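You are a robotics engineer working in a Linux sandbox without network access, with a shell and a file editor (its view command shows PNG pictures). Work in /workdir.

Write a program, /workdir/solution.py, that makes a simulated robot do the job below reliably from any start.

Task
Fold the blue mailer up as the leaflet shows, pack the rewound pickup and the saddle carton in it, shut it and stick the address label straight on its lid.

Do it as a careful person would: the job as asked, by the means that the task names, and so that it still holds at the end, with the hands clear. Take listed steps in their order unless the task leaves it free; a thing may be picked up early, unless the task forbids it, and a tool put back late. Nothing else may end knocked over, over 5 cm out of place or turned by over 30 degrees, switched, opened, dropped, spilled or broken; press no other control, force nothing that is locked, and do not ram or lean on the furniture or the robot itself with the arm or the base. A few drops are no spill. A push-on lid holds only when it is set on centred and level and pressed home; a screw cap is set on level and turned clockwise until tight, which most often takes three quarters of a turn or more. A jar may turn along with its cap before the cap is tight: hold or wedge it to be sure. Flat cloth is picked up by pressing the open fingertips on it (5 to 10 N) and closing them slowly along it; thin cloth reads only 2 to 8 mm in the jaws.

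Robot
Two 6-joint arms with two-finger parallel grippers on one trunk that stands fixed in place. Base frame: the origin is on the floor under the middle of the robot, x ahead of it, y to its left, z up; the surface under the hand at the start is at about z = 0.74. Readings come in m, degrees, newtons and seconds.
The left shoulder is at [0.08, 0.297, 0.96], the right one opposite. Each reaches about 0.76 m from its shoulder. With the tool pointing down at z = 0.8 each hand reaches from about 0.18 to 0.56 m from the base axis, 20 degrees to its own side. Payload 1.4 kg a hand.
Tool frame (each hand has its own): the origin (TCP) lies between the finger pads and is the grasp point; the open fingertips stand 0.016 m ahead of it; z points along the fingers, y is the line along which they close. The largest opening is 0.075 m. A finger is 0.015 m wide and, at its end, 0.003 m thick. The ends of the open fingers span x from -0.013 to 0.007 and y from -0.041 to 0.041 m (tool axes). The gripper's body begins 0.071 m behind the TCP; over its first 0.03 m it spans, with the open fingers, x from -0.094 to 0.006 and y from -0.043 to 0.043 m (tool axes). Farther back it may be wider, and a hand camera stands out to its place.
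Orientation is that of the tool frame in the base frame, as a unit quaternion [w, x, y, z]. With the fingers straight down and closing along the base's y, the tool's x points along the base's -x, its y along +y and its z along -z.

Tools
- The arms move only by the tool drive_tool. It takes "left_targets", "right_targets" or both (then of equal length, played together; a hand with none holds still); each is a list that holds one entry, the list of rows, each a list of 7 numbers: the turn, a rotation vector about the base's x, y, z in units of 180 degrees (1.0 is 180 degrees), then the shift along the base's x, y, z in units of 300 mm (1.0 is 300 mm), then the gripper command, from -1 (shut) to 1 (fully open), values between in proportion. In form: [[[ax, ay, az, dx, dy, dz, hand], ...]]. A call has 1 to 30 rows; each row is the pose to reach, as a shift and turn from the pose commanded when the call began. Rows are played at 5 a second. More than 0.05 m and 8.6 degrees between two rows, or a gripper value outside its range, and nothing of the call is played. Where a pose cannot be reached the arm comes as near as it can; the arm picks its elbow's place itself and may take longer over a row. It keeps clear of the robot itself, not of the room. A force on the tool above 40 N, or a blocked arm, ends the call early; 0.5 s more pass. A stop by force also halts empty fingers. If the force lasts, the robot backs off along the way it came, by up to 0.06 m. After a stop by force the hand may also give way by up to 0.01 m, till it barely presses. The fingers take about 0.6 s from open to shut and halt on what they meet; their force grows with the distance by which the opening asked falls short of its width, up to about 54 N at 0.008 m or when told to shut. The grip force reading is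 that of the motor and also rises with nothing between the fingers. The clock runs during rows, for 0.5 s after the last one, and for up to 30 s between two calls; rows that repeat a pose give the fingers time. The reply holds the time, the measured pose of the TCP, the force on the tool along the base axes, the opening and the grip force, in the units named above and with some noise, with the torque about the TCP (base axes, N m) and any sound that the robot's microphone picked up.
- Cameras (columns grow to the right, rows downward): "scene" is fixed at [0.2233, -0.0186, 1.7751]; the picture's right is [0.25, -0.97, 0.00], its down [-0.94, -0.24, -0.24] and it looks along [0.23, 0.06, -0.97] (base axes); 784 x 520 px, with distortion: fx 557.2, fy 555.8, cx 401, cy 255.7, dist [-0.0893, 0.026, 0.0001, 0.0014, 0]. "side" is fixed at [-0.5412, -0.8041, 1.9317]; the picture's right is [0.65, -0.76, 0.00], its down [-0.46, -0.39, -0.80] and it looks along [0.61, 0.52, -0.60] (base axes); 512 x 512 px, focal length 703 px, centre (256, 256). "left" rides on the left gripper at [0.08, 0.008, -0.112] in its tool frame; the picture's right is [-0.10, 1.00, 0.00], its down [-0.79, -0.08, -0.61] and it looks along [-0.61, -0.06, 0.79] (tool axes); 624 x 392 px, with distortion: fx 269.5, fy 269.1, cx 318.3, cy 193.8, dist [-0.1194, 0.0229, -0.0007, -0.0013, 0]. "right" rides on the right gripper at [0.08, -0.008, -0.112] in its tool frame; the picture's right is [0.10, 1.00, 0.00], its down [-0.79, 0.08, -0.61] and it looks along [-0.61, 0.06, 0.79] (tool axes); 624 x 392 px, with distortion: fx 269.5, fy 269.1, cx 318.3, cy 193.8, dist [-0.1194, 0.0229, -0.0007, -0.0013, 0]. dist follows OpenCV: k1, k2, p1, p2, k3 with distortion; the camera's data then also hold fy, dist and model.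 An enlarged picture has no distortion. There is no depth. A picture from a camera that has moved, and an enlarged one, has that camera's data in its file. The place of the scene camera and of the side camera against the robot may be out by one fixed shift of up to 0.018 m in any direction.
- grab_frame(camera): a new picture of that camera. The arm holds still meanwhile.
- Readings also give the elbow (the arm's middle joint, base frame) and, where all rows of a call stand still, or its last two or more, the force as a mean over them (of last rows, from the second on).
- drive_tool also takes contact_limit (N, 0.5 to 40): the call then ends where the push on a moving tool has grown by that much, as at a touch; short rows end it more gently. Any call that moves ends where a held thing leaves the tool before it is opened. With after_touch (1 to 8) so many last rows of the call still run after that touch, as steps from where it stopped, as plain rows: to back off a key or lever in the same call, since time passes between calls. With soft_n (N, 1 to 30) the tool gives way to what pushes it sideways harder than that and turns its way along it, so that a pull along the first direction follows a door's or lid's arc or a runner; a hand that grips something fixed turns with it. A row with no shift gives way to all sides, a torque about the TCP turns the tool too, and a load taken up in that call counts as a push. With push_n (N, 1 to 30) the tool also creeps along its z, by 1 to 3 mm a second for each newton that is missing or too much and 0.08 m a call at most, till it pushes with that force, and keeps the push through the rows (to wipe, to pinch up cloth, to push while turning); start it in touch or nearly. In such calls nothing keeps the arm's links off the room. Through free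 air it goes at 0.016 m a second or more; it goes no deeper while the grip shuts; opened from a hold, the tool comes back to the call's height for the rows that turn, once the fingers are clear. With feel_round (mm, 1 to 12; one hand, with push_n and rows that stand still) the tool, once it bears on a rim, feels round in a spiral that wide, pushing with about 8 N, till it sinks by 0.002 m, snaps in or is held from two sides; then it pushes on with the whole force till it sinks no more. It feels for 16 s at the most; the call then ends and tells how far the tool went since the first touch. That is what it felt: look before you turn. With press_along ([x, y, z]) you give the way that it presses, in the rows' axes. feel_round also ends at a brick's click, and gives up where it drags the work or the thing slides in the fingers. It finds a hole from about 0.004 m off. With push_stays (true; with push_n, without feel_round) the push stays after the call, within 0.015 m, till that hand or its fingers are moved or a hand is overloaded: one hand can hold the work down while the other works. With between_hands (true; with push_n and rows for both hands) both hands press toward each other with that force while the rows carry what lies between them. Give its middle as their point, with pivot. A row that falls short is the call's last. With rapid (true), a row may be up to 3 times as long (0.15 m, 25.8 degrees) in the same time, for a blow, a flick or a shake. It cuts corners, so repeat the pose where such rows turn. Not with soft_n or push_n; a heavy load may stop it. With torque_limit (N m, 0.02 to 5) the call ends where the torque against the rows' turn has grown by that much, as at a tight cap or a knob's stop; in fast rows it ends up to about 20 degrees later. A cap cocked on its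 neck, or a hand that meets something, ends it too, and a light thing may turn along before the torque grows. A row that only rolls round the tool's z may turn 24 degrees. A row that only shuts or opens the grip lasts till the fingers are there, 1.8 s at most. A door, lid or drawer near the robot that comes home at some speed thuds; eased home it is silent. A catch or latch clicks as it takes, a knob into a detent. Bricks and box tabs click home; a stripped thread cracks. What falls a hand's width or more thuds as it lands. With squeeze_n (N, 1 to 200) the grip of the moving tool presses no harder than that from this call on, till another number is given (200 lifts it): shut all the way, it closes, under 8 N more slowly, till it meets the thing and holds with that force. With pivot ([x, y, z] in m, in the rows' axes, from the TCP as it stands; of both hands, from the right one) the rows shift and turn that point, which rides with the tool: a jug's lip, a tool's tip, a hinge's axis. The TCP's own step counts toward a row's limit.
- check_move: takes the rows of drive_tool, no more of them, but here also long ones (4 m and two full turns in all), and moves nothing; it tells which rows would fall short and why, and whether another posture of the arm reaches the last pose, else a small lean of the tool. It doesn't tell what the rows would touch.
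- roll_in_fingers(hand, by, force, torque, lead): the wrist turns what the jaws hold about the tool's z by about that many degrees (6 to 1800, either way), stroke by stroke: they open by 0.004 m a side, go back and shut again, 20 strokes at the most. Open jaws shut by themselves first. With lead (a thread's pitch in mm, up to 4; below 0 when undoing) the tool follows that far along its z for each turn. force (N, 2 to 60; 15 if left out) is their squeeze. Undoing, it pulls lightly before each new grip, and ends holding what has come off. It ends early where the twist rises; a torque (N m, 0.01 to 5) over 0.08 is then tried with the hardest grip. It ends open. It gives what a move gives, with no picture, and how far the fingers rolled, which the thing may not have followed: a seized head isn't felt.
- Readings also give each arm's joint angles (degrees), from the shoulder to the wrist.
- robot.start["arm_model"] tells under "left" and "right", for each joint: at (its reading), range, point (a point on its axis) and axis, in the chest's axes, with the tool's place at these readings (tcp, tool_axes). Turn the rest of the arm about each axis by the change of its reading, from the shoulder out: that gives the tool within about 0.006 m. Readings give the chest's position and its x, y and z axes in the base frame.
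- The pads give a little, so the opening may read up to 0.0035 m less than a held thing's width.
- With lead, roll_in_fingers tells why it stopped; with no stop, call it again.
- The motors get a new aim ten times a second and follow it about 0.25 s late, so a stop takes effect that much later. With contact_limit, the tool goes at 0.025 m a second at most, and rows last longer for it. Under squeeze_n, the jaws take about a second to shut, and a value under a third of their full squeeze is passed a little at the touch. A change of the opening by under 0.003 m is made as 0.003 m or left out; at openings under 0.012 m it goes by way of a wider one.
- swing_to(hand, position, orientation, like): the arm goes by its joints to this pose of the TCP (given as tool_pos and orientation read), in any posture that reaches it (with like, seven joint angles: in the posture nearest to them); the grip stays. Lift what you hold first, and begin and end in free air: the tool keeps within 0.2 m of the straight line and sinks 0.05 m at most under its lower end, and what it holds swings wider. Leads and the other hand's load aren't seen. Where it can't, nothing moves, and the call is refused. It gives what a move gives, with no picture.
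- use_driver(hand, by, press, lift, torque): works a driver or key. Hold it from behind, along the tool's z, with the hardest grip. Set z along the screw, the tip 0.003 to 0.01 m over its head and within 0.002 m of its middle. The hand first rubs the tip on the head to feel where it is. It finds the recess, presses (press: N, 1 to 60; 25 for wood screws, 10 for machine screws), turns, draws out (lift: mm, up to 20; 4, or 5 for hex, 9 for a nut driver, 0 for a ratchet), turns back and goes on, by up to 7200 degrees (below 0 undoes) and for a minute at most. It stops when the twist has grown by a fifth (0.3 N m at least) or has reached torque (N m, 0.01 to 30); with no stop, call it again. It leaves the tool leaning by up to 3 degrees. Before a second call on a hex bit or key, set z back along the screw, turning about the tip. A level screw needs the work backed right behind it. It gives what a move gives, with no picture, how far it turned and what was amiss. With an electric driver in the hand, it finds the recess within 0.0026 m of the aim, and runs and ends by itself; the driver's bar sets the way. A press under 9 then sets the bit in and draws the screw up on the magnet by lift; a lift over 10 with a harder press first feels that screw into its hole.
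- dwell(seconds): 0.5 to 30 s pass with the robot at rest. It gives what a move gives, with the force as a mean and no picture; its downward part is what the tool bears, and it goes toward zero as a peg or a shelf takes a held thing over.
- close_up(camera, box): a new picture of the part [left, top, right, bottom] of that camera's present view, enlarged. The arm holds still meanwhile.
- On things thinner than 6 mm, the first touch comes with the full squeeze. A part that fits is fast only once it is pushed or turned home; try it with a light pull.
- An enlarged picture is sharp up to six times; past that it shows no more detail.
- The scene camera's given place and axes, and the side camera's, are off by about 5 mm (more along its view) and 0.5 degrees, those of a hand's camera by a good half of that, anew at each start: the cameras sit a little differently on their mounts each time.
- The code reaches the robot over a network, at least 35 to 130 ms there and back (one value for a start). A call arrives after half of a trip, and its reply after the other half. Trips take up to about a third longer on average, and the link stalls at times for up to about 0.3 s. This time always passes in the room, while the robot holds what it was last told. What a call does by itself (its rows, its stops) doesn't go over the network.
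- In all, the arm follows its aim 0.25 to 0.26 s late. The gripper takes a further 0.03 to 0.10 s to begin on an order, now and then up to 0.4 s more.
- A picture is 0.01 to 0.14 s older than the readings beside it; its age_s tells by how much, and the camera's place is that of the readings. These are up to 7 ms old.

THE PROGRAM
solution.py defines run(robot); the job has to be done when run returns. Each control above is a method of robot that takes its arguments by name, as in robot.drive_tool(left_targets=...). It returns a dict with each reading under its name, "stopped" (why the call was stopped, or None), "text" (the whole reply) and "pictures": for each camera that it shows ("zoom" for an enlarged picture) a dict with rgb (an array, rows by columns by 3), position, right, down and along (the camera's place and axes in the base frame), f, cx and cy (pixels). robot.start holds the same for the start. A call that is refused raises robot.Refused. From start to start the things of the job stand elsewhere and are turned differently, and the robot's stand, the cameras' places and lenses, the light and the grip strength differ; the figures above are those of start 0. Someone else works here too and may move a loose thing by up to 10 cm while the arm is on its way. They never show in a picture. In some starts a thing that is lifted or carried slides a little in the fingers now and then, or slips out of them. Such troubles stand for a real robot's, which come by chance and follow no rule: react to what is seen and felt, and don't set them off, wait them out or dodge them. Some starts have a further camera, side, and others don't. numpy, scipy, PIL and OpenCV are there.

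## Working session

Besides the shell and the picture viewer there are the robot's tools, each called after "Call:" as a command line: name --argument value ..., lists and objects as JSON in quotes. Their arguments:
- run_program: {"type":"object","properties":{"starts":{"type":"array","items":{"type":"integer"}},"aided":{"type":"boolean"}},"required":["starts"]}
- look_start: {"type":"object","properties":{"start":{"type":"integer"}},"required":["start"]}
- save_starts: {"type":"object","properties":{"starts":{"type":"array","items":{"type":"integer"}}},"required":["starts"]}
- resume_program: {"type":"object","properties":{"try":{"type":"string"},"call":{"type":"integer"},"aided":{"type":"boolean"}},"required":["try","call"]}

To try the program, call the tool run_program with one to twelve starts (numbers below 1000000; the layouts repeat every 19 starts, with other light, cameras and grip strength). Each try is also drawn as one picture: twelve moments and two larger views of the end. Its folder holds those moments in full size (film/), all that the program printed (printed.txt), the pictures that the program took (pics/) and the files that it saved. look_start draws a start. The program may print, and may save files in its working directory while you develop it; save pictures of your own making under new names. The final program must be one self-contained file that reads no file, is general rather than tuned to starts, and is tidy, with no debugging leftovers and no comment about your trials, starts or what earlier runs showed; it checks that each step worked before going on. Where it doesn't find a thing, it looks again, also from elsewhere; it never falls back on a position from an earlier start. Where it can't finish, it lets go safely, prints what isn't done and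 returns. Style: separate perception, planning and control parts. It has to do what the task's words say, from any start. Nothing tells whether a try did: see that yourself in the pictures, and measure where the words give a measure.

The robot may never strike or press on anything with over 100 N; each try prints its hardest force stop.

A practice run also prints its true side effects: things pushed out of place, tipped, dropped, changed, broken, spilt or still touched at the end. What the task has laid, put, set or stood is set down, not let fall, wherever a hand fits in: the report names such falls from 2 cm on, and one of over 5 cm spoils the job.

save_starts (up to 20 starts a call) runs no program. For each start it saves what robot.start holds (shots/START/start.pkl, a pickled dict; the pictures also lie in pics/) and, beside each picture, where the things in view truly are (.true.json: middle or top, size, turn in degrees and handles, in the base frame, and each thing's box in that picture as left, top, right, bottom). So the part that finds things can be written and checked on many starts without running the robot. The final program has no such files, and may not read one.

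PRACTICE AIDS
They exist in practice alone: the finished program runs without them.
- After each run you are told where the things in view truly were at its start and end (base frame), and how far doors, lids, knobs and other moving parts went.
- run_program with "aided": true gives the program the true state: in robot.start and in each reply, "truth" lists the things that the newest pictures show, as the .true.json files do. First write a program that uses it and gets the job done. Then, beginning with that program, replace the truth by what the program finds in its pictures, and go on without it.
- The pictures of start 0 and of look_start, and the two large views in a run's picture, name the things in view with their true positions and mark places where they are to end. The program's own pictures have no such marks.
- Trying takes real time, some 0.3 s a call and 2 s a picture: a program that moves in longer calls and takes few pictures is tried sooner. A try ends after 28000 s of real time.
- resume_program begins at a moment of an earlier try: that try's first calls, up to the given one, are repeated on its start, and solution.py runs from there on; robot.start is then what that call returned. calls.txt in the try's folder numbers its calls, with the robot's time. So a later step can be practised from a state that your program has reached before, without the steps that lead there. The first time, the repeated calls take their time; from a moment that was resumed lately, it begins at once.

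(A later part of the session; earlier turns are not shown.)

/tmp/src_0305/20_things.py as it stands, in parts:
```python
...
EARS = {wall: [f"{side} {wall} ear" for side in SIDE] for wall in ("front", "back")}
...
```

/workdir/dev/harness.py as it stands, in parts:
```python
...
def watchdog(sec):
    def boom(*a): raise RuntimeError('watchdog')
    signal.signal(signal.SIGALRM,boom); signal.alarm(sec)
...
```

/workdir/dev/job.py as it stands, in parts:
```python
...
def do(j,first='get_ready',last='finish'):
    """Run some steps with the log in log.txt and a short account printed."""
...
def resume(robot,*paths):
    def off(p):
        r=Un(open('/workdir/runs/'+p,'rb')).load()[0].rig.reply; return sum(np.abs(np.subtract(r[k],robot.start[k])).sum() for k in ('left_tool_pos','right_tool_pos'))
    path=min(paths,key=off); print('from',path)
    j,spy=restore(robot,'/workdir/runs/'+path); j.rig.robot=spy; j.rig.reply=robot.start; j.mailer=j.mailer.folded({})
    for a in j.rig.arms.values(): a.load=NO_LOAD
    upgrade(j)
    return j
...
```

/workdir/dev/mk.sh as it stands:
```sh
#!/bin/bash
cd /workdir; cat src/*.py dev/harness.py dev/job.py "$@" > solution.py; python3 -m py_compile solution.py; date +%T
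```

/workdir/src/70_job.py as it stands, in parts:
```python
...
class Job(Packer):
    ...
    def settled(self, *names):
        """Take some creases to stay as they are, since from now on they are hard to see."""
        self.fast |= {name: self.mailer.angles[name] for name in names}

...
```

Call:
resume_program --try "084_start7" --call 294 --aided true

```text
start 7: the program ran to its end; ended at 917 s after 40 calls; force stops 0; side effects: ret box lid is still touched; ret box right dust is still touched; picture: runs/085_start7/film.png
truly, at the start (base frame, m): blue mailer middle [0.234, -0.015, 0.741], turned -70.0 degrees; rewound pickup middle [0.356, 0.325, 0.748], turned 11.0 degrees; blue mailer inside top [0.237, -0.014, 0.743], turned -70.0 degrees; saddle carton middle [0.481, 0.313, 0.748], turned -137.0 degrees; address label middle [0.423, -0.294, 0.815], turned -74.0 degrees; blue mailer right outer wall middle [0.272, -0.121, 0.741], turned to -0.0 degrees (shut 90.0, open 0.0); blue mailer right back ear middle [0.343, -0.085, 0.741], turned to 0.0 degrees (shut 90.0, open 0.0); blue mailer back wall middle [0.31, 0.012, 0.741], turned to -0.0 degrees (shut 90.0, open 0.0); blue mailer right wall top middle [0.283, -0.152, 0.741], turned to -0.0 degrees (shut 90.0, open 0.0); blue mailer right front ear middle [0.194, -0.139, 0.741], turned to -0.0 degrees (shut 90.0, open 0.0); blue mailer front wall middle [0.158, -0.043, 0.741], turned to 0.0 degrees (shut 90.0, open 0.0); blue mailer right inner wall middle [0.294, -0.181, 0.741], turned to -0.0 degrees (shut 90.0, open 0.0); blue mailer left back ear middle [0.273, 0.108, 0.741], turned to 0.0 degrees (shut 90.0, open 0.0); blue mailer left lid wing middle [0.352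, 0.127, 0.741], turned to 0.0 degrees (shut 90.0, open 0.0); blue mailer right lid wing middle [0.416, -0.048, 0.741], turned to 0.0 degrees (shut 90.0, open 0.0); blue mailer lid middle [0.384, 0.039, 0.741], turned to -0.0 degrees (shut 90.0, open 0.0)
truly, at the end (base frame, m): blue mailer middle [0.372, 0.138, 0.742], turned -69.0 degrees; rewound pickup middle [0.357, 0.135, 0.751], turned -67.0 degrees; blue mailer inside top [0.376, 0.139, 0.743], turned -69.0 degrees; saddle carton middle [0.392, 0.144, 0.751], turned 110.0 degrees; address label middle [0.423, -0.294, 0.815], turned -74.0 degrees; blue mailer right lid wing middle [0.453, 0.069, 0.85], turned to -0.2 degrees (shut 90.0, open 0.0); blue mailer tuck flap middle [0.394, 0.146, 0.898], turned to 91.8 degrees (shut 90.0, open 0.0); blue mailer lid middle [0.419, 0.156, 0.849], turned to 1.8 degrees (shut 90.0, open 0.0); blue mailer right wall top middle [0.401, 0.063, 0.8], turned to 80.2 degrees (shut 90.0, open 0.0); blue mailer right back ear middle [0.428, 0.074, 0.769], turned to 89.4 degrees (shut 90.0, open 0.0); blue mailer right inner wall middle [0.4, 0.067, 0.772], turned to 99.0 degrees (shut 90.0, open 0.0); blue mailer right outer wall middle [0.402, 0.06, 0.771], turned to 89.6 degrees (shut 90.0, open 0.0); blue mailer back wall middle [0.42, 0.157, 0.771], turned to 89.9 degrees (shut 90.0, open 0.0); blue mailer right front ear middle [0.374, 0.053, 0.769], turned to 89.4 degrees (shut 90.0, open 0.0); blue mailer left lid wing middle [0.386, 0.243, 0.85], turned to 0.0 degrees (shut 90.0, open 0.0); blue mailer front wall middle [0.324, 0.119, 0.77], turned to 89.5 degrees (shut 90.0, open 0.0)
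truly, parts that move: blue mailer right outer wall turns from 90 (shut) to 0 (open) degrees: -0 at the start, -0.1 to 90.5 on the way, 89.6 at the end; blue mailer right back ear turns from 90 (shut) to 0 (open) degrees: 0 at the start, -2.7 to 133.2 on the way, 89.4 at the end; blue mailer back wall turns from 90 (shut) to 0 (open) degrees: -0 at the start, -0 to 99.6 on the way, 89.9 at the end; blue mailer right wall top turns from 90 (shut) to 0 (open) degrees: -0 at the start, -0 to 99.3 on the way, 80.2 at the end; blue mailer right front ear turns from 90 (shut) to 0 (open) degrees: -0 at the start, -7.1 to 156.7 on the way, 89.4 at the end; blue mailer front wall turns from 90 (shut) to 0 (open) degrees: 0 at the start, 0 to 138.2 on the way, 89.5 at the end; blue mailer right inner wall turns from 90 (shut) to 0 (open) degrees: -0 at the start, -0 to 105.5 on the way, 99 at the end; blue mailer left back ear turns from 90 (shut) to 0 (open) degrees: 0 at the start, -5 to 147.6 on the way, 89.4 at the end
from 084_start7/ck_pack.pkl
cost 4.1
WAY right edge_hold_stroke['lid',0,(59,155),70,-52,-1,5] (365,132,-69) 52@-1c-179
[299] seen r d[1,4,0]y0 
[300] 4/4 r[60,50,110] e[1,1,5] F[1,-2,1] o2.2 M[0,3]y1t0 
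[301] 1/1 r[60,50,107] e[1,0,2] F[1,-2,6] o2.2 M[0,3]y1t0 
WAY left tuck_stroke[10] (370,133,-69) 24@150c134 12@180c134
[303] seen l d[2,2,-2]y-1 
[304] 2/2 l[8,58,196] e[-2,1,-3] F[1,2,0] o0.0 M[-1,0]y1t0 
[306] push 0.8N H[1,0,0]r[0,0,0]o2.2 l[9,51,198] e[-2,3,-2] F[0,5,0] o0.0 M[-1,0]y1t0 tuck=6/12
[308] push 1.8N H[1,0,0]r[0,0,0]o2.2 l[9,41,197] e[-2,6,0] F[2,10,3] o0.0 M[0,-1]y1t0 tuck=12/28
[310] push 2.8N H[0,-1,0]r[1,0,1]o2.2 l[8,37,196] e[-3,5,0] F[1,9,4] o0.0 M[0,-1]y1t0 tuck=14/28
[312] push 3.6N H[1,-1,0]r[1,0,1]o2.2 l[8,36,196] e[-3,4,-1] F[0,9,4] o0.0 M[0,-1]y2t0 tuck=15/28
[314] push 4.0N H[1,-1,0]r[1,0,1]o2.2 l[8,35,195] e[-3,3,-1] F[-1,5,1] o0.0 M[1,-1]y2t0 tuck=15/28
[316] push 5.0N H[1,-1,0]r[1,0,1]o2.5 l[8,21,187] e[-4,-1,-2] F[-5,-1,1] o0.0 M[1,-1]y2t0 tuck=37/43
[318] push 5.2N H[1,-1,0]r[1,0,1]o2.5 l[9,11,178] e[-3,-2,-4] F[3,7,4] o0.0 M[1,-1]y2t0 tuck=60/59
[320] push 5.0N H[0,-2,0]r[1,0,1]o2.5 l[9,8,167] e[-2,1,-4] F[0,4,4] o0.0 M[1,-1]y2t0 tuck=75/74
[322] push 4.7N H[0,-2,0]r[1,0,1]o2.2 l[9,8,160] e[-1,3,0] F[4,3,5] o0.0 M[1,-1]y2t0 tuck=87/90
[324] push 5.3N H[-1,-2,0]r[1,0,1]o2.2 l[8,9,153] e[-1,4,2] F[1,1,6] o0.0 M[0,-1]y2t0 tuck=101/105
[326] push 6.2N H[-1,-2,0]r[1,0,1]o2.2 l[8,15,144] e[-2,6,1] F[-2,-2,3] o0.0 M[0,-1]y2t0 tuck=120/121
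[328] push 6.1N H[-1,-2,0]r[0,0,0]o2.2 l[8,21,135] e[-1,8,1] F[2,-1,3] o0.0 M[-1,0]y1t0 tuck=138/136
[330] push 5.2N H[-2,-3,0]r[0,0,0]o2.2 l[7,28,129] e[-1,7,2] F[-2,-4,2] o0.0 M[-1,0]y-0t0 tuck=154/152
[333] 4/4 l[9,10,175] e[-1,0,-3] F[0,0,-1] o0.0 M[-2,1]y-0t0 tuck=92/85
[334] seen l d[-2,2,1]y0 tuck=93
CK 334 334
CK tuck 334
```

```bash
cd /workdir && cat > dev/r.py <<'EOF'
def run(robot):
    watchdog(1500); j=resume(robot,*[f'084_start{s}/ck_pack.pkl' for s in (1,7,3,12)]); j.settled(*EARS["front"], *EARS["back"])
    do(j,'fold_flaps','fold_flaps'); os.rename('log.txt','log0.txt'); j.loud=1; do(j,'shut_lid','shut_lid')
EOF
dev/mk.sh dev/r.py
```

```text
03:07:54
```

Call:
resume_program --try "084_start7" --call 294 --aided true

```text
start 7: the program ran to its end; ended at 1102 s after 144 calls; force stops 0; side effects: none; picture: runs/086_start7/film.png
truly, at the start (base frame, m): blue mailer middle [0.234, -0.015, 0.741], turned -70.0 degrees; rewound pickup middle [0.356, 0.325, 0.748], turned 11.0 degrees; blue mailer inside top [0.237, -0.014, 0.743], turned -70.0 degrees; saddle carton middle [0.481, 0.313, 0.748], turned -137.0 degrees; address label middle [0.423, -0.294, 0.815], turned -74.0 degrees; blue mailer right outer wall middle [0.272, -0.121, 0.741], turned to -0.0 degrees (shut 90.0, open 0.0); blue mailer right back ear middle [0.343, -0.085, 0.741], turned to 0.0 degrees (shut 90.0, open 0.0); blue mailer back wall middle [0.31, 0.012, 0.741], turned to -0.0 degrees (shut 90.0, open 0.0); blue mailer right wall top middle [0.283, -0.152, 0.741], turned to -0.0 degrees (shut 90.0, open 0.0); blue mailer right front ear middle [0.194, -0.139, 0.741], turned to -0.0 degrees (shut 90.0, open 0.0); blue mailer front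 wall middle [0.158, -0.043, 0.741], turned to 0.0 degrees (shut 90.0, open 0.0); blue mailer right inner wall middle [0.294, -0.181, 0.741], turned to -0.0 degrees (shut 90.0, open 0.0); blue mailer left back ear middle [0.273, 0.108, 0.741], turned to 0.0 degrees (shut 90.0, open 0.0); blue mailer left lid wing middle [0.352, 0.127, 0.741], turned to 0.0 degrees (shut 90.0, open 0.0); blue mailer right lid wing middle [0.416, -0.048, 0.741], turned to 0.0 degrees (shut 90.0, open 0.0); blue mailer lid middle [0.384, 0.039, 0.741], turned to -0.0 degrees (shut 90.0, open 0.0)
truly, at the end (base frame, m): blue mailer middle [0.372, 0.138, 0.741], turned -69.0 degrees; rewound pickup middle [0.356, 0.135, 0.751], turned -68.0 degrees; saddle carton middle [0.392, 0.144, 0.751], turned 110.0 degrees; address label middle [0.423, -0.294, 0.815], turned -74.0 degrees; blue mailer lid middle [0.373, 0.139, 0.81], turned to 76.8 degrees (shut 90.0, open 0.0); blue mailer tuck flap middle [0.327, 0.121, 0.795], turned to 100.2 degrees (shut 90.0, open 0.0); blue mailer front wall middle [0.323, 0.12, 0.77], turned to 89.3 degrees (shut 90.0, open 0.0); blue mailer left wall top middle [0.344, 0.213, 0.8], turned to 79.1 degrees (shut 90.0, open 0.0); blue mailer left lid wing middle [0.343, 0.205, 0.789], turned to 88.6 degrees (shut 90.0, open 0.0); blue mailer right wall top middle [0.4, 0.063, 0.8], turned to 80.3 degrees (shut 90.0, open 0.0); blue mailer right lid wing middle [0.394, 0.07, 0.789], turned to 90.0 degrees (shut 90.0, open 0.0); blue mailer left inner wall middle [0.345, 0.21, 0.773], turned to 100.0 degrees (shut 90.0, open 0.0); blue mailer right inner wall middle [0.399, 0.067, 0.772], turned to 98.8 degrees (shut 90.0, open 0.0); blue mailer back wall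 middle [0.419, 0.156, 0.771], turned to 91.3 degrees (shut 90.0, open 0.0); blue mailer left outer wall middle [0.342, 0.216, 0.771], turned to 89.6 degrees (shut 90.0, open 0.0); blue mailer right outer wall middle [0.401, 0.06, 0.771], turned to 89.6 degrees (shut 90.0, open 0.0)
truly, parts that move: blue mailer right outer wall turns from 90 (shut) to 0 (open) degrees: -0 at the start, -0 to 89.6 on the way, 89.6 at the end; blue mailer right back ear turns from 90 (shut) to 0 (open) degrees: 0 at the start, 0 to 89.5 on the way, 89.4 at the end; blue mailer back wall turns from 90 (shut) to 0 (open) degrees: -0 at the start, -0 to 91.3 on the way, 91.3 at the end; blue mailer right wall top turns from 90 (shut) to 0 (open) degrees: -0 at the start, -0 to 80.3 on the way, 80.3 at the end; blue mailer right front ear turns from 90 (shut) to 0 (open) degrees: -0 at the start, -0 to 89.5 on the way, 89.4 at the end; blue mailer front wall turns from 90 (shut) to 0 (open) degrees: 0 at the start, 0 to 90.4 on the way, 89.3 at the end; blue mailer right inner wall turns from 90 (shut) to 0 (open) degrees: -0 at the start, -0 to 99 on the way, 98.8 at the end; blue mailer left back ear turns from 90 (shut) to 0 (open) degrees: 0 at the start, 0 to 89.5 on the way, 89.5 at the end
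from 084_start7/ck_pack.pkl
fold_flaps:395 OK 172s
FAILED shut_lid [438] Trouble('could not shut the lid') 50s
```

```bash
cd /workdir; cat runs/086_start7/log0.txt runs/086_start7/log.txt | cut -c1-170
```

```text
===== fold_flaps
cost 4.1
WAY right edge_hold_stroke['lid',0,(59,155),70,-52,-1,5] (365,132,-69) 52@-1c-179
[299] seen r d[1,4,0]y0 
[300] 4/4 r[60,49,108] e[1,0,3] F[0,-1,1] o2.2 M[0,2]y0t0 
[301] 1/1 r[61,49,105] e[2,-1,1] F[1,-3,6] o2.2 M[0,2]y-1t0 
WAY left tuck_stroke[10] (370,133,-69) 24@150c134 12@180c134
[303] seen l d[2,1,-2]y-1 
[304] 2/2 l[9,58,197] e[-1,1,-3] F[1,2,1] o0.0 M[-1,0]y0t0 
[330] push 5.2N H[-1,-3,0]r[0,0,1]o2.2 l[8,28,129] e[-1,7,1] F[-2,-5,1] o0.0 M[-1,0]y1t0 tuck=154/152
[333] 4/4 l[9,10,175] e[-1,0,-3] F[0,0,-1] o0.0 M[-2,2]y0t0 tuck=92/85
[334] seen l d[-2,2,1]y-0 tuck=93
CK 334 334
cost 3.3
WAY right edge_hold_stroke['front',89,(30,-93),42,22,-1,12] (372,135,-71) 22@-2c0
[339] seen r d[0,-3,0]y-0 
[340] 4/4 r[31,-53,46] e[1,0,3] F[1,-2,0] o2.5 M[0,2]y-1t0 
[341] 1/1 r[32,-54,43] e[2,-2,0] F[1,-1,12] o2.5 M[0,2]y-1t0 
WAY left wing_stroke['left'] (369,134,-71) 36@150c-21 36@170c-25 48@180c-32
[343] seen l d[3,0,0]y-1 
[344] 2/2 l[-111,55,103] e[-2,0,-2] F[0,1,0] o0.0 M[-1,1]y-0t0 
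[362] push 2.4N H[-2,-3,0]r[0,0,0]o2.5 l[-44,34,107] e[-2,3,1] F[-2,-3,1] o0.0 M[-1,1]y-0t0 lw=147/155
[365] 4/4 l[-93,13,103] e[0,0,-1] F[0,-1,1] o0.0 M[-1,1]y-0t0 lw=86/88
[366] seen l d[-2,3,0]y1 lw=84
CK 366 366
cost 3.5
WAY left edge_hold_stroke['front',89,(-30,-93),42,-22,1,12] (372,133,-71) 22@-178c180
[370] seen l d[0,-1,0]y0 
[371] 4/4 l[-29,-52,44] e[1,0,1] F[0,1,1] o2.5 M[0,2]y-0t0 
[372] 1/1 l[-30,-52,43] e[0,0,0] F[-1,0,14] o2.5 M[0,2]y1t0 
WAY right wing_stroke['right'] (371,133,-71) 48@-0c-148
[374] seen r d[-1,2,0]y0 
[375] 2/2 r[110,57,100] e[1,0,-5] F[1,3,-1] o0.0 M[1,0]y0t1 
[391] push 2.5N H[0,-2,0]r[0,0,0]o2.5 r[43,37,110] e[2,5,5] F[2,-6,1] o0.0 M[2,0]y0t0 rw=154/155
[394] 4/4 r[93,12,101] e[0,-1,-3] F[-1,-1,-1] o0.0 M[2,0]y0t0 rw=90/88
[395] seen r d[4,0,0]y0 rw=89
CK 395 395
CK fold_flaps 395
===== shut_lid
cost 0.8
WAY left shut_stroke[1,0,-1] (374,132,-70) 0@-180c-180 22@-90c-180 36@-90c-180 0@-180c-180
[399] seen l d[-3,4,0]y-1 
[400] 4/4 l[0,33,127] e[0,-2,-2] F[-1,-1,2] o30.2 M[1,-2]y0t0 
[401] push 4.5N l[0,17,120] e[0,-2,-4] F[1,2,4] o30.6 M[1,-2]y0t0 lid=11/14
[402] push 4.3N l[1,5,114] e[1,1,-1] F[3,4,4] o30.6 M[1,-2]y0t0 lid=22/28
[403] push 3.3N l[0,-7,105] e[0,1,2] F[5,3,4] o30.6 M[1,-2]y0t0 lid=35/42
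[404] push 3.0N l[0,-18,92] e[0,-1,4] F[1,2,5] o30.6 M[1,-2]y0t0 lid=50/56
[405] push 3.5N l[0,-27,73] e[0,-4,-1] F[0,0,6] o30.6 M[1,-2]y0t0 lid=68/68
[406] push 2.9N l[-1,-29,65] e[-1,-3,0] F[-1,0,5] o33.8 M[0,-2]y0t0 lid=75/76
[407] push 2.8N l[-1,-32,66] e[-1,1,-2] F[-1,-1,2] o40.7 M[0,-2]y0t0 lid=76/76
[408] push 2.3N l[0,-39,70] e[0,3,0] F[-1,0,1] o53.3 M[0,-4]y0t0 lid=74/78
[409] push 2.6N l[0,-44,67] e[0,7,1] F[-5,-3,3] o60.5 M[1,-4]y0t0 lid=80/84
[410] push 8.2N l[1,-45,56] e[1,8,4] F[0,0,10] o60.1 M[1,-4]y0t0 lid=91/96
[411] push 8.5N l[1,-45,56] e[1,8,4] F[0,-1,10] o60.1 M[1,-4]y0t0 lid=91/96
[413] 2/2 l[-3,-53,81] e[-3,1,-3] F[-1,0,-1] o60.1 M[0,-5]y0t0 lid=76/90
[414] seen l d[1,-7,-1]y-0 lid=76
CK 414 414
WAY left press_stroke[0,90] (370,133,-71) 0@-180c-90
[416] seen l d[-1,0,1]y0 lid=84!76
[417] 1/1 l[-1,-32,118] e[-1,-2,-3] F[0,0,-1] o0.0 M[0,1]y0t0 lid=76/91
[418] 5/5 l[-2,-32,66] e[-2,-2,-3] F[-3,-3,-1] o0.0 M[0,1]y0t0 lid=84/91
[419] 1/1 l[-1,-32,117] e[-1,-2,-4] F[0,-1,-2] o0.0 M[0,1]y0t0 lid=78/91
[420] seen l d[0,0,0]y-0 lid=84!78
CK 420 420
WAY left press_stroke[0,90] (369,134,-71) 0@-180c-90
[422] seen l d[0,0,0]y-0 lid=84!78
[423] 1/1 l[-1,-32,117] e[-1,-2,-4] F[1,0,-2] o0.0 M[0,0]y0t0 lid=78/91
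[424] 5/5 l[-2,-33,65] e[-2,-3,-4] F[0,-1,0] o0.0 M[0,1]y0t0 lid=85/91
[425] 1/1 l[-1,-31,117] e[-1,-1,-3] F[0,-1,-1] o0.0 M[0,1]y0t0 lid=78/91
[426] seen l d[0,0,0]y-0 lid=84!78
CK 426 426
WAY left press_stroke[0,90] (370,133,-71) 0@-180c-90
[428] seen l d[0,0,0]y-0 lid=84!78
[429] 1/1 l[-1,-31,118] e[-1,-1,-3] F[0,-1,0] o0.0 M[0,0]y0t0 lid=78/91
[430] 5/5 l[-1,-33,67] e[-1,-3,-3] F[0,0,-1] o0.0 M[0,0]y0t0 lid=84/91
[431] 1/1 l[-1,-32,117] e[-1,-2,-3] F[0,1,-1] o0.0 M[0,0]y0t0 lid=77/91
[432] seen l d[0,0,0]y0 lid=84!77
CK 432 432
WAY left press_stroke[0,90] (370,133,-71) 0@-180c-90
[434] seen l d[0,0,0]y0 lid=84!77
[435] 1/1 l[0,-31,118] e[0,-1,-3] F[0,-1,0] o0.0 M[0,0]y-0t0 lid=77/91
[436] 5/5 l[-2,-32,66] e[-2,-2,-3] F[-3,-5,-1] o0.0 M[0,0]y-0t0 lid=84/91
[437] 1/1 l[-1,-32,117] e[-1,-2,-4] F[0,0,0] o0.0 M[0,0]y-0t0 lid=77/91
[438] seen l d[0,0,0]y-0 lid=84!77
CK 438 438
  File "solution.py", line 2767, in do
    print('=====',name); getattr(j,name)(); checkpoint(j,j.rig,name); marks.append(f'{name}:{j.rig.robot.n}')
                         ~~~~~~~~~~~~~~~^^
  File "solution.py", line 2543, in shut_lid
    self.achieve("shut the lid", self.is_shut, step)
    ~~~~~~~~~~~~^^^^^^^^^^^^^^^^^^^^^^^^^^^^^^^^^^^^
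  File "solution.py", line 2366, in achieve
    raise Trouble(f"could not {aim}")
<run_path>.Trouble: could not shut the lid

CK fail 438
```

```bash
cd /workdir && ls runs | tail -45 | tr '\n' ' '; for r in runs/07[2-9]_* runs/08[0-3]_*; do n=$(cat $r/printed.txt $r/log.txt 2>/dev/null | grep -c "lid="); echo "$r $n"; done | grep -v " 0$"
```

```text
050_start3 051_start3 052_start3 053_start3 054_start3 055_start3 056_start3 057_start3 058_start3 059_start3 060_start3 061_start3 062_start3 063_start3 064_start3 065_start3 066_start3 067_start3 068_start3 069_start3 070_start3 071_start3 072_start3 073_start3 074_start3 075_start3 076_start3 077_start3 078_start3 079_start3 080_start3 081_start1 081_start3 081_start7 081_start9 082_start10 083_start10 084_start0 084_start1 084_start12 084_start3 084_start7 084_start9 085_start7 086_start7 runs/072_start3 14
runs/073_start3 17
runs/074_start3 5
runs/075_start3 1
runs/081_start9 3
```

View /workdir/runs/086_start7/film.png

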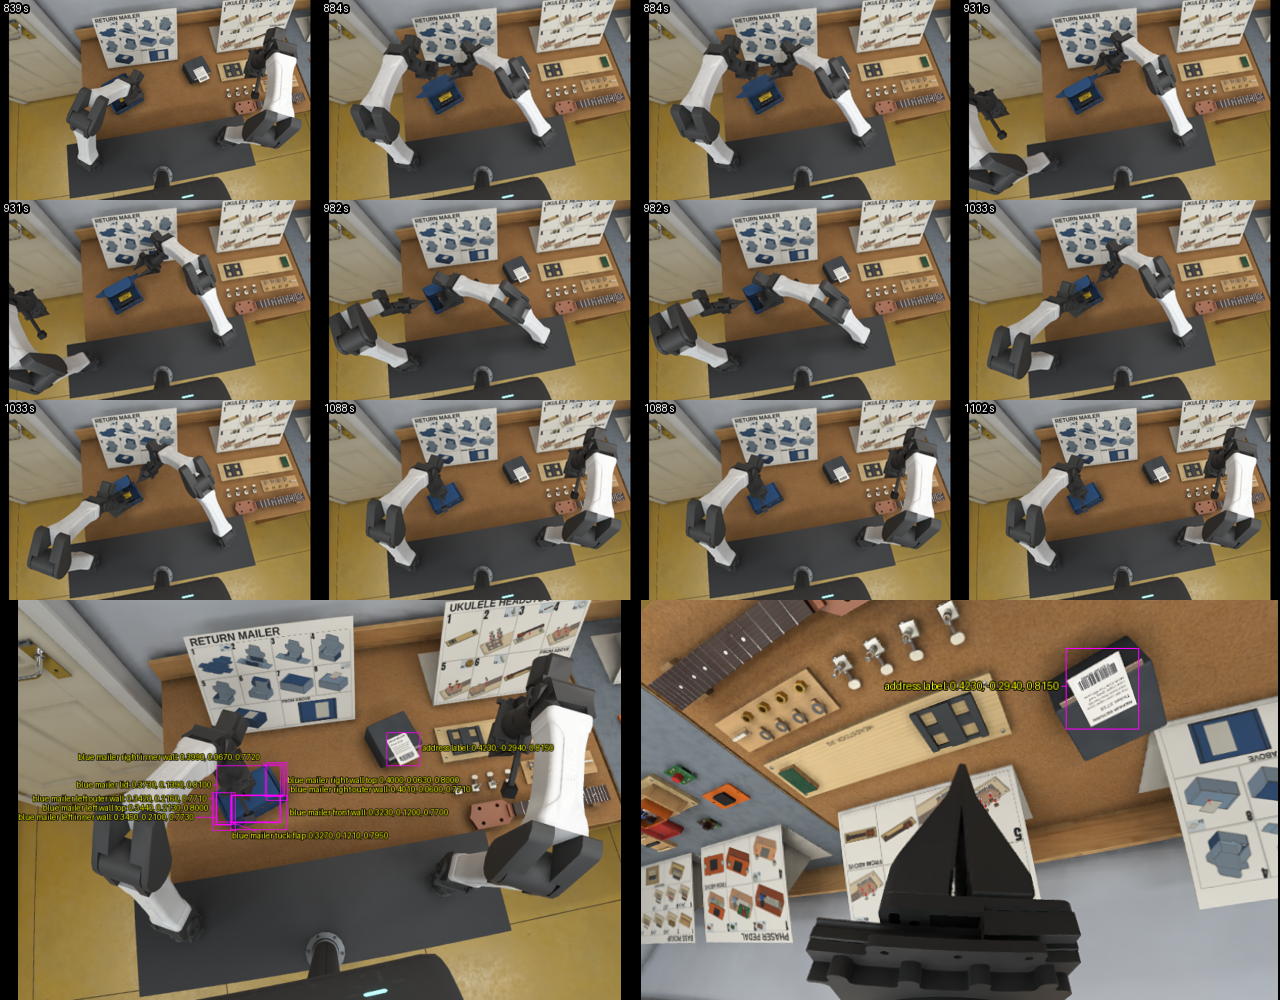

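```bash
cd /workdir && for r in 072 073 074 075 076 077 078; do echo "## $r"; cat runs/${r}_start3/printed.txt | cut -c1-190 | tail -26; done
```

```text
## 072
way right shut_stroke[1,0,-1] 0s 0@90c180 6@-90c-180 22@-90c180 29@-90c180 24@-90c180 0@-180c180
[331] seen r d[-1,5,-3]y-0 front=91 back=90 tuck=91 lw=85 rw=94
[332] 1/4 r[0,40,181] e[0,-2,0] F[1,-4,-1] o42.1 M[0,0]y0t0 
[333] 2/4 r[-1,41,160] e[-1,1,1] F[0,1,0] o42.1 M[0,0]y0t0 
[334] 3/4 r[0,38,142] e[0,-3,0] F[0,1,3] o36.0 M[0,0]y0t0 tuck=115/119
[335] 4/4 r[0,36,129] e[0,-5,2] F[1,0,4] o29.2 M[0,0]y0t0 tuck=134/141
[336] 1/9 r[0,23,114] e[0,-1,-9] F[-1,3,4] o29.2 M[0,0]y0t0 lid=10/14 tuck=145/139
[337] 2/9 r[1,14,110] e[1,5,-5] F[0,7,2] o29.5 M[0,0]y0t0 lid=17/28 tuck=145/138
[338] 3/9 r[0,6,104] e[0,8,1] F[0,3,3] o29.5 M[0,0]y0t0 lid=25/42 tuck=145/137
[339] 4/9 r[0,0,96] e[0,11,8] F[0,2,4] o29.5 M[0,0]y0t0 lid=33/56 tuck=147/137
[340] 5/9 r[0,-6,86] e[0,11,10] F[1,2,4] o31.7 M[0,0]y-1t0 lid=43/67 tuck=145/131
[341] 6/9 r[-1,-11,85] e[-1,12,9] F[0,-1,4] o38.2 M[0,-2]y-1t0 lid=44/69 tuck=136/113
[342] 7/9 r[0,-12,90] e[0,22,12] F[0,-1,3] o48.2 M[0,-2]y-1t0 lid=37/72 tuck=125/88
[343] 8/9 r[-1,-14,88] e[-1,32,15] F[-1,0,5] o60.5 M[0,-2]y-1t0 lid=34/80 tuck=112/88
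[344] 9/9 r[-1,-20,71] e[-1,32,10] F[0,1,6] o60.5 M[0,-3]y-1t0 lid=57/91 tuck=116/90
  !![346] stopped in row 1 (right hand): the held thing left the tool; the commanded pose is now the measured one ['stopped in row 1 (right hand): the held thing left the tool; the commanded
[347] 1/2 r[-1,-32,69] e[-1,20,8] F[0,6,2] o60.1 M[0,-9]y-1t0 lid=68/90 tuck=105/90
[348] 2/2 r[0,-50,83] e[0,1,-3] F[0,0,0] o60.1 M[1,-30]y-1t0 lid=54/90 tuck=101/90
[349] UNSEEN r d[0,0,0]y0 front=89 back=89 lid=90?12!54 tuck=90?12!101 lw=88 rw=94
CK 349 349
[351] up r[0,-56,170] e[] F[2,-3,-2] o59.8 M[1,-30]y0t0 lid=39/54 tuck=88/101
[352] seen s d[2,-22,0]y1 front=83!90 back=91 lid=48!39 tuck=79!88 lw=84 rw=94
## 073
way right shut_stroke[1,0,-1] 0s 0@90c180 6@-90c-180 22@-90c180 29@-90c180 22@-90c180 0@-180c180
[331] seen r d[-1,6,-2]y-0 front=91 back=90 tuck=91 lw=85 rw=94
[332] 1/4 r[0,40,182] e[0,-1,1] F[1,-4,0] o42.1 M[0,0]y0t0 
[333] 2/4 r[-1,42,161] e[-1,1,2] F[0,2,0] o42.1 M[0,0]y0t0 
[334] 3/4 r[0,38,144] e[0,-3,1] F[0,-1,2] o36.0 M[0,0]y0t0 tuck=113/119
[335] 4/4 r[0,36,131] e[0,-5,2] F[1,0,4] o29.2 M[0,0]y0t0 tuck=133/139
[336] push 4.4N r[0,17,118] e[0,-6,-6] F[-1,3,4] o29.2 M[0,-2]y0t0 lid=10/14
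[337] push 4.0N r[0,7,113] e[0,-2,-3] F[0,7,2] o29.5 M[0,-3]y0t0 lid=19/28 tuck=140/136
[338] push 2.7N r[-1,-1,107] e[-1,3,3] F[0,4,4] o29.2 M[0,-3]y0t0 lid=28/42 tuck=141/135
[339] push 3.0N r[-1,-2,106] e[-1,2,2] F[1,3,4] o29.5 M[0,-3]y0t0 lid=28/42 tuck=141/135
[340] push 2.5N r[-1,-10,94] e[-1,3,3] F[1,2,4] o29.5 M[0,-3]y0t0 lid=41/56 tuck=142/133
[341] push 2.9N r[-1,-13,91] e[-1,0,1] F[1,0,4] o29.9 M[-1,-4]y-1t0 lid=43/56 tuck=142/133
[342] push 3.0N r[-1,-19,80] e[-1,1,3] F[1,-1,6] o31.0 M[-1,-4]y-1t0 lid=55/68 tuck=140/128
[343] push 3.3N r[-1,-21,78] e[-1,-1,1] F[1,0,2] o31.0 M[-1,-4]y-1t0 lid=57/68 tuck=140/128
[344] push 3.4N r[0,-26,77] e[0,1,0] F[0,-3,3] o36.4 M[-1,-4]y-1t0 lid=60/70 tuck=129/105
[345] push 3.4N r[-1,-36,78] e[-1,2,0] F[0,-1,1] o51.1 M[-2,-9]y0t0 lid=61/73 tuck=105/88
[346] push 3.5N r[-2,-42,75] e[-2,7,2] F[0,2,2] o60.5 M[-2,-9]y0t0 lid=67/81 tuck=104/88
[347] push 4.4N r[-1,-43,72] e[-1,6,-1] F[0,-1,4] o60.1 M[-2,-9]y0t0 lid=71/81 tuck=103/88
[348] push 6.4N r[0,-44,58] e[0,7,-1] F[-1,2,3] o60.1 M[-2,-9]y0t0 lid=88/92 tuck=92/90
[350] 1/2 r[-2,-47,60] e[-2,4,-1] F[0,0,-1] o60.1 M[-2,-9]y0t0 lid=86/90
[351] 2/2 r[-1,-52,83] e[-1,0,-3] F[0,0,-1] o60.1 M[-2,-9]y0t0 lid=76/90 tuck=100/90
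[352] seen r d[-2,-12,3]y0 front=90 back=93 lid=95!76 tuck=90?12!100 lw=88 rw=94
CK 352 352
[354] up r[0,-41,167] e[] F[0,-1,-1] o60.1 M[0,0]y-0t0 
[355] seen s d[1,-4,0]y-0 front=89 back=93 lid=77 tuck=101?11 lw=88 rw=94
## 074
[354] seen r d[-1,-1,-2]y-0 front=90 back=92 lid=75 tuck=100?12 lw=88 rw=94
[355] press 8 r[1,-36,52] e[] F[0,0,4] o0.0 M[0,0]y0t0 lid=91/76 tuck=89/100
91.4 88.9
rest 91.1 88.9 89.2
[359] press 14 r[3,-40,51] e[] F[-1,1,11] o0.0 M[0,0]y0t0 lid=92/76 tuck=89/100
91.5 88.6
rest 91.1 88.6 89.2
[363] press 22 r[3,-42,50] e[] F[0,2,18] o0.0 M[0,0]y0t0 lid=92/76 tuck=88/100
91.5 88.4
rest 91.2 88.4 89.3
[367] press 22 r[4,-43,50] e[] F[0,-1,18] o0.0 M[0,0]y0t0 lid=92/76 tuck=88/100
91.5 88.2
rest 91.2 88.3 89.2
rest 91.2
{'name': 'blue mailer lid', 'centre': [0.396, -0.095, 0.797], 'moves': 'turns', 'axis': [0.37, -0.93, 0.0], 'pivot': [0.443, -0.077, 0.799], 'now': 91.2, 'shut_open': [90.0, 0.0]}
## 075
[354] seen r d[-1,-1,-2]y-0 front=89 back=92 lid=75 tuck=100?12 lw=88 rw=94
[359] seen s d[3,-3,2]y0 
CK shut 359
[ 633.  -209.3  740. ] -87.0 [ 388.5 -450.8  740. ] -95.00000000000001
{'name': 'address label', 'centre': [0.341, -0.446, 0.815], 'size': [0.06, 0.08, 0.0], 'yaw': -94.0, 'tilt': 0, 'foot_top_z': [0.815, 0.816]} {'name': 'label feeder', 'centre': [0.383, -0.45
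## 076
0.0
[361] spot feeder right True [ 386.4 -452.9] -95 d [-2.1 -2.1] true [383, -450, 777] -94 t0
[ 343.9 -449.2  815. ]
[362] start fresh [ 341. -446.  815.] -94.0 0 [0.06, 0.08, 0.0] [0.815, 0.816] tip [ 284.9 -457.8  847.3] o 36.4 F [ 1.3 -3.6  0.4]
[364] open fresh [ 341. -446.  815.] -94.0 0 [0.06, 0.08, 0.0] [0.815, 0.816] tip [ 313.8 -447.7  818.4] o 36.4 F [-0.9 -0.9  1.5]
[366] shut fresh [ 346. -447.  824.] -95.0 1 [0.06, 0.08, 0.0] [0.815, 0.833] tip [ 318.3 -446.   828.3] o 0.4 F [-2.9 -1.5  4.4]
[368] peel0 fresh [ 346. -447.  825.] -96.0 3 [0.06, 0.08, 0.0] [0.815, 0.836] tip [ 319.6 -445.6  831.5] o 0.4 F [-0.4 -0.1 -0.7]
[370] peel1 fresh [ 352. -447.  833.] -96.0 26 [0.06, 0.08, 0.0] [0.815, 0.852] tip [ 327.3 -445.5  847.1] o 0.4 F [ 0.5  0.2 -1.8]
[372] peel2 fresh [ 355. -447.  842.] -96.0 43 [0.06, 0.08, 0.0] [0.815, 0.869] tip [ 335.1 -446.1  865.4] o 0.4 F [-1.   0.1 -1.2]
[374] peel3 fresh [ 351. -446.  886.] -96.0 49 [0.06, 0.08, 0.0] [0.856, 0.916] tip [ 334.1 -446.5  911.3] o 0.4 F [-0.8  2.  -0.9]
CK peeled 375
## 077
0.0
[377] seen r d[-2,0,-3]y0 
[379] lay0 fresh [ 19  16 123] -1 49 [ 93 153] tip [ 21  -6 146] o 0.4 F [ 0 -1  2] [396 -95]
[381] lay1 fresh [20 17 98] -1 49 [ 68 128] tip [ 22  -5 121] o 0.4 F [0 0 1] [396 -95]
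[383] lay2 fresh [19 15 90] -1 46 [ 61 119] tip [ 22  -8 112] o 0.4 F [1 1 1] [396 -95]
[385] lay3 fresh [20 16 82] -1 30 [ 61 104] tip [ 23 -14  97] o 0.4 F [1 1 2] [396 -95]
[387] lay4 fresh [19 15 76] -1 12 [61 92] tip [ 22 -16  85] o 0.4 F [0 0 1] [396 -95]
[389] lay5 fresh [19 15 73] -1 5 [61 85] tip [ 22 -17  78] o 0.4 F [-1  0  3] [396 -95]
CK laid 389
[391] out0 fresh [19 12 70] -1 9 [61 79] tip [ 22 -19  76] o 10.1 F [-1 -1  2] [396 -95]
[393] out1 fresh [22  4 71] -2 16 [61 82] tip [ 25 -27  78] o 10.1 F [ 1  1 -1] [396 -95]
[395] out2 fresh [29 -8 76] -6 25 [61 91] tip [ 29 -38  86] o 10.1 F [ 1  1 -1] [396 -95]
[397] out3 fresh [ 43 -32  84] -14 44 [ 61 108] tip [ 39 -57 102] o 10.1 F [1 0 0] [396 -95]
[399] end fresh [19 12 70] -1 12 [61 78] tip [ 271 -215  257] o 0.0 F [-1  1 -2] [ 361 -135]
## 078
[363] open fresh [ 305 -182   75] -26 0 [75 76] tip [ 293 -202   87] o 51.8 F [-1  0  2] [396 -95] 90.5
[365] shut fresh [ 310 -176   84] -27 1 [75 94] tip [ 293 -202   89] o 0.0 F [-4  1  4] [396 -95] 90.5
[367] peeled fresh [ 311 -170  140] -27 48 [110 170] tip [ 298 -187  166] o 0.0 F [ 1  1 -1] [396 -95] 90.5
[369] seen r d[0,1,0]y0 
way right stick_stroke[(45,0,1)] 0s 45@-90c180
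[370] hover fresh [ 25  16 118] 0 49 [ 88 148] tip [ 22  -7 144] o 0.0 F [-1 -1  0] [396 -95] 90.5
CK hover 370
[372] lay0 fresh [23 21 96] 0 49 [ 66 126] tip [ 21  -3 121] o 0.0 F [0 0 2] [396 -95] 90.5
[374] lay1 fresh [23 21 90] 0 46 [ 61 119] tip [ 21  -4 114] o 0.0 F [ 1 -1  0] [396 -95] 89.9
[376] lay2 fresh [24 16 86] 0 37 [ 61 111] tip [ 21 -11 107] o 0.0 F [0 0 1] [396 -95] 75.7
[378] lay3 fresh [24 13 82] 0 29 [ 62 103] tip [ 22 -17  98] o 0.0 F [1 0 2] [396 -95] 75.7
[380] lay4 fresh [23 12 77] 0 13 [62 93] tip [ 22 -20  89] o 0.0 F [-1  0  2] [396 -95] 75.9
[382] lay5 fresh [23 15 73] 0 6 [61 86] tip [ 21 -18  81] o 0.0 F [0 0 4] [396 -95] 82.9
[384] pin 24@180c180  l[11,23,55] e[-9,-2,-8] F[-2,-1,20] o0.0 M[0,0]y-0t0 
[386] out0 fresh [25 10 68] 0 3 [58 77] tip [ 22 -20  76] o 7.9 F [ 0  0 -1] [396 -95] 91.4
[388] out1 fresh [25  7 60] 0 3 [58 61] tip [ 22 -31  85] o 7.9 F [ 1  0 -1] [396 -95] 91.4
[390] out2 fresh [24  8 60] 0 3 [58 61] tip [ 21 -41  94] o 7.9 F [ 1  0 -2] [396 -96] 91.4
[392] out3 fresh [24  8 60] 0 3 [58 61] tip [ 21 -57 110] o 7.9 F [ 2  0 -1] [396 -96] 91.4
way right smooth_stroke[0,90] 0s 0@-180c-90
[396] seen r d[0,-1,3]y-1 
[397] 1/1 r[22,35,91] e[0,0,0] F[1,-1,0] o0.0 M[0,0]y0t0 
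[400] 60/60 r[21,-34,67] e[-1,-1,-3] F[0,0,-1] o38.2 M[0,0]y0t0 
[401] 1/1 r[22,-34,98] e[0,-1,-2] F[0,0,-3] o38.2 M[0,0]y0t0 
[402] seen r d[1,-1,1]y0 
CK 402 402
[404] end fresh [24  8 60] 0 2 [58 61] tip [ 270 -213  257] o 0.0 F [1 0 1] [396 -96] 91.2
```

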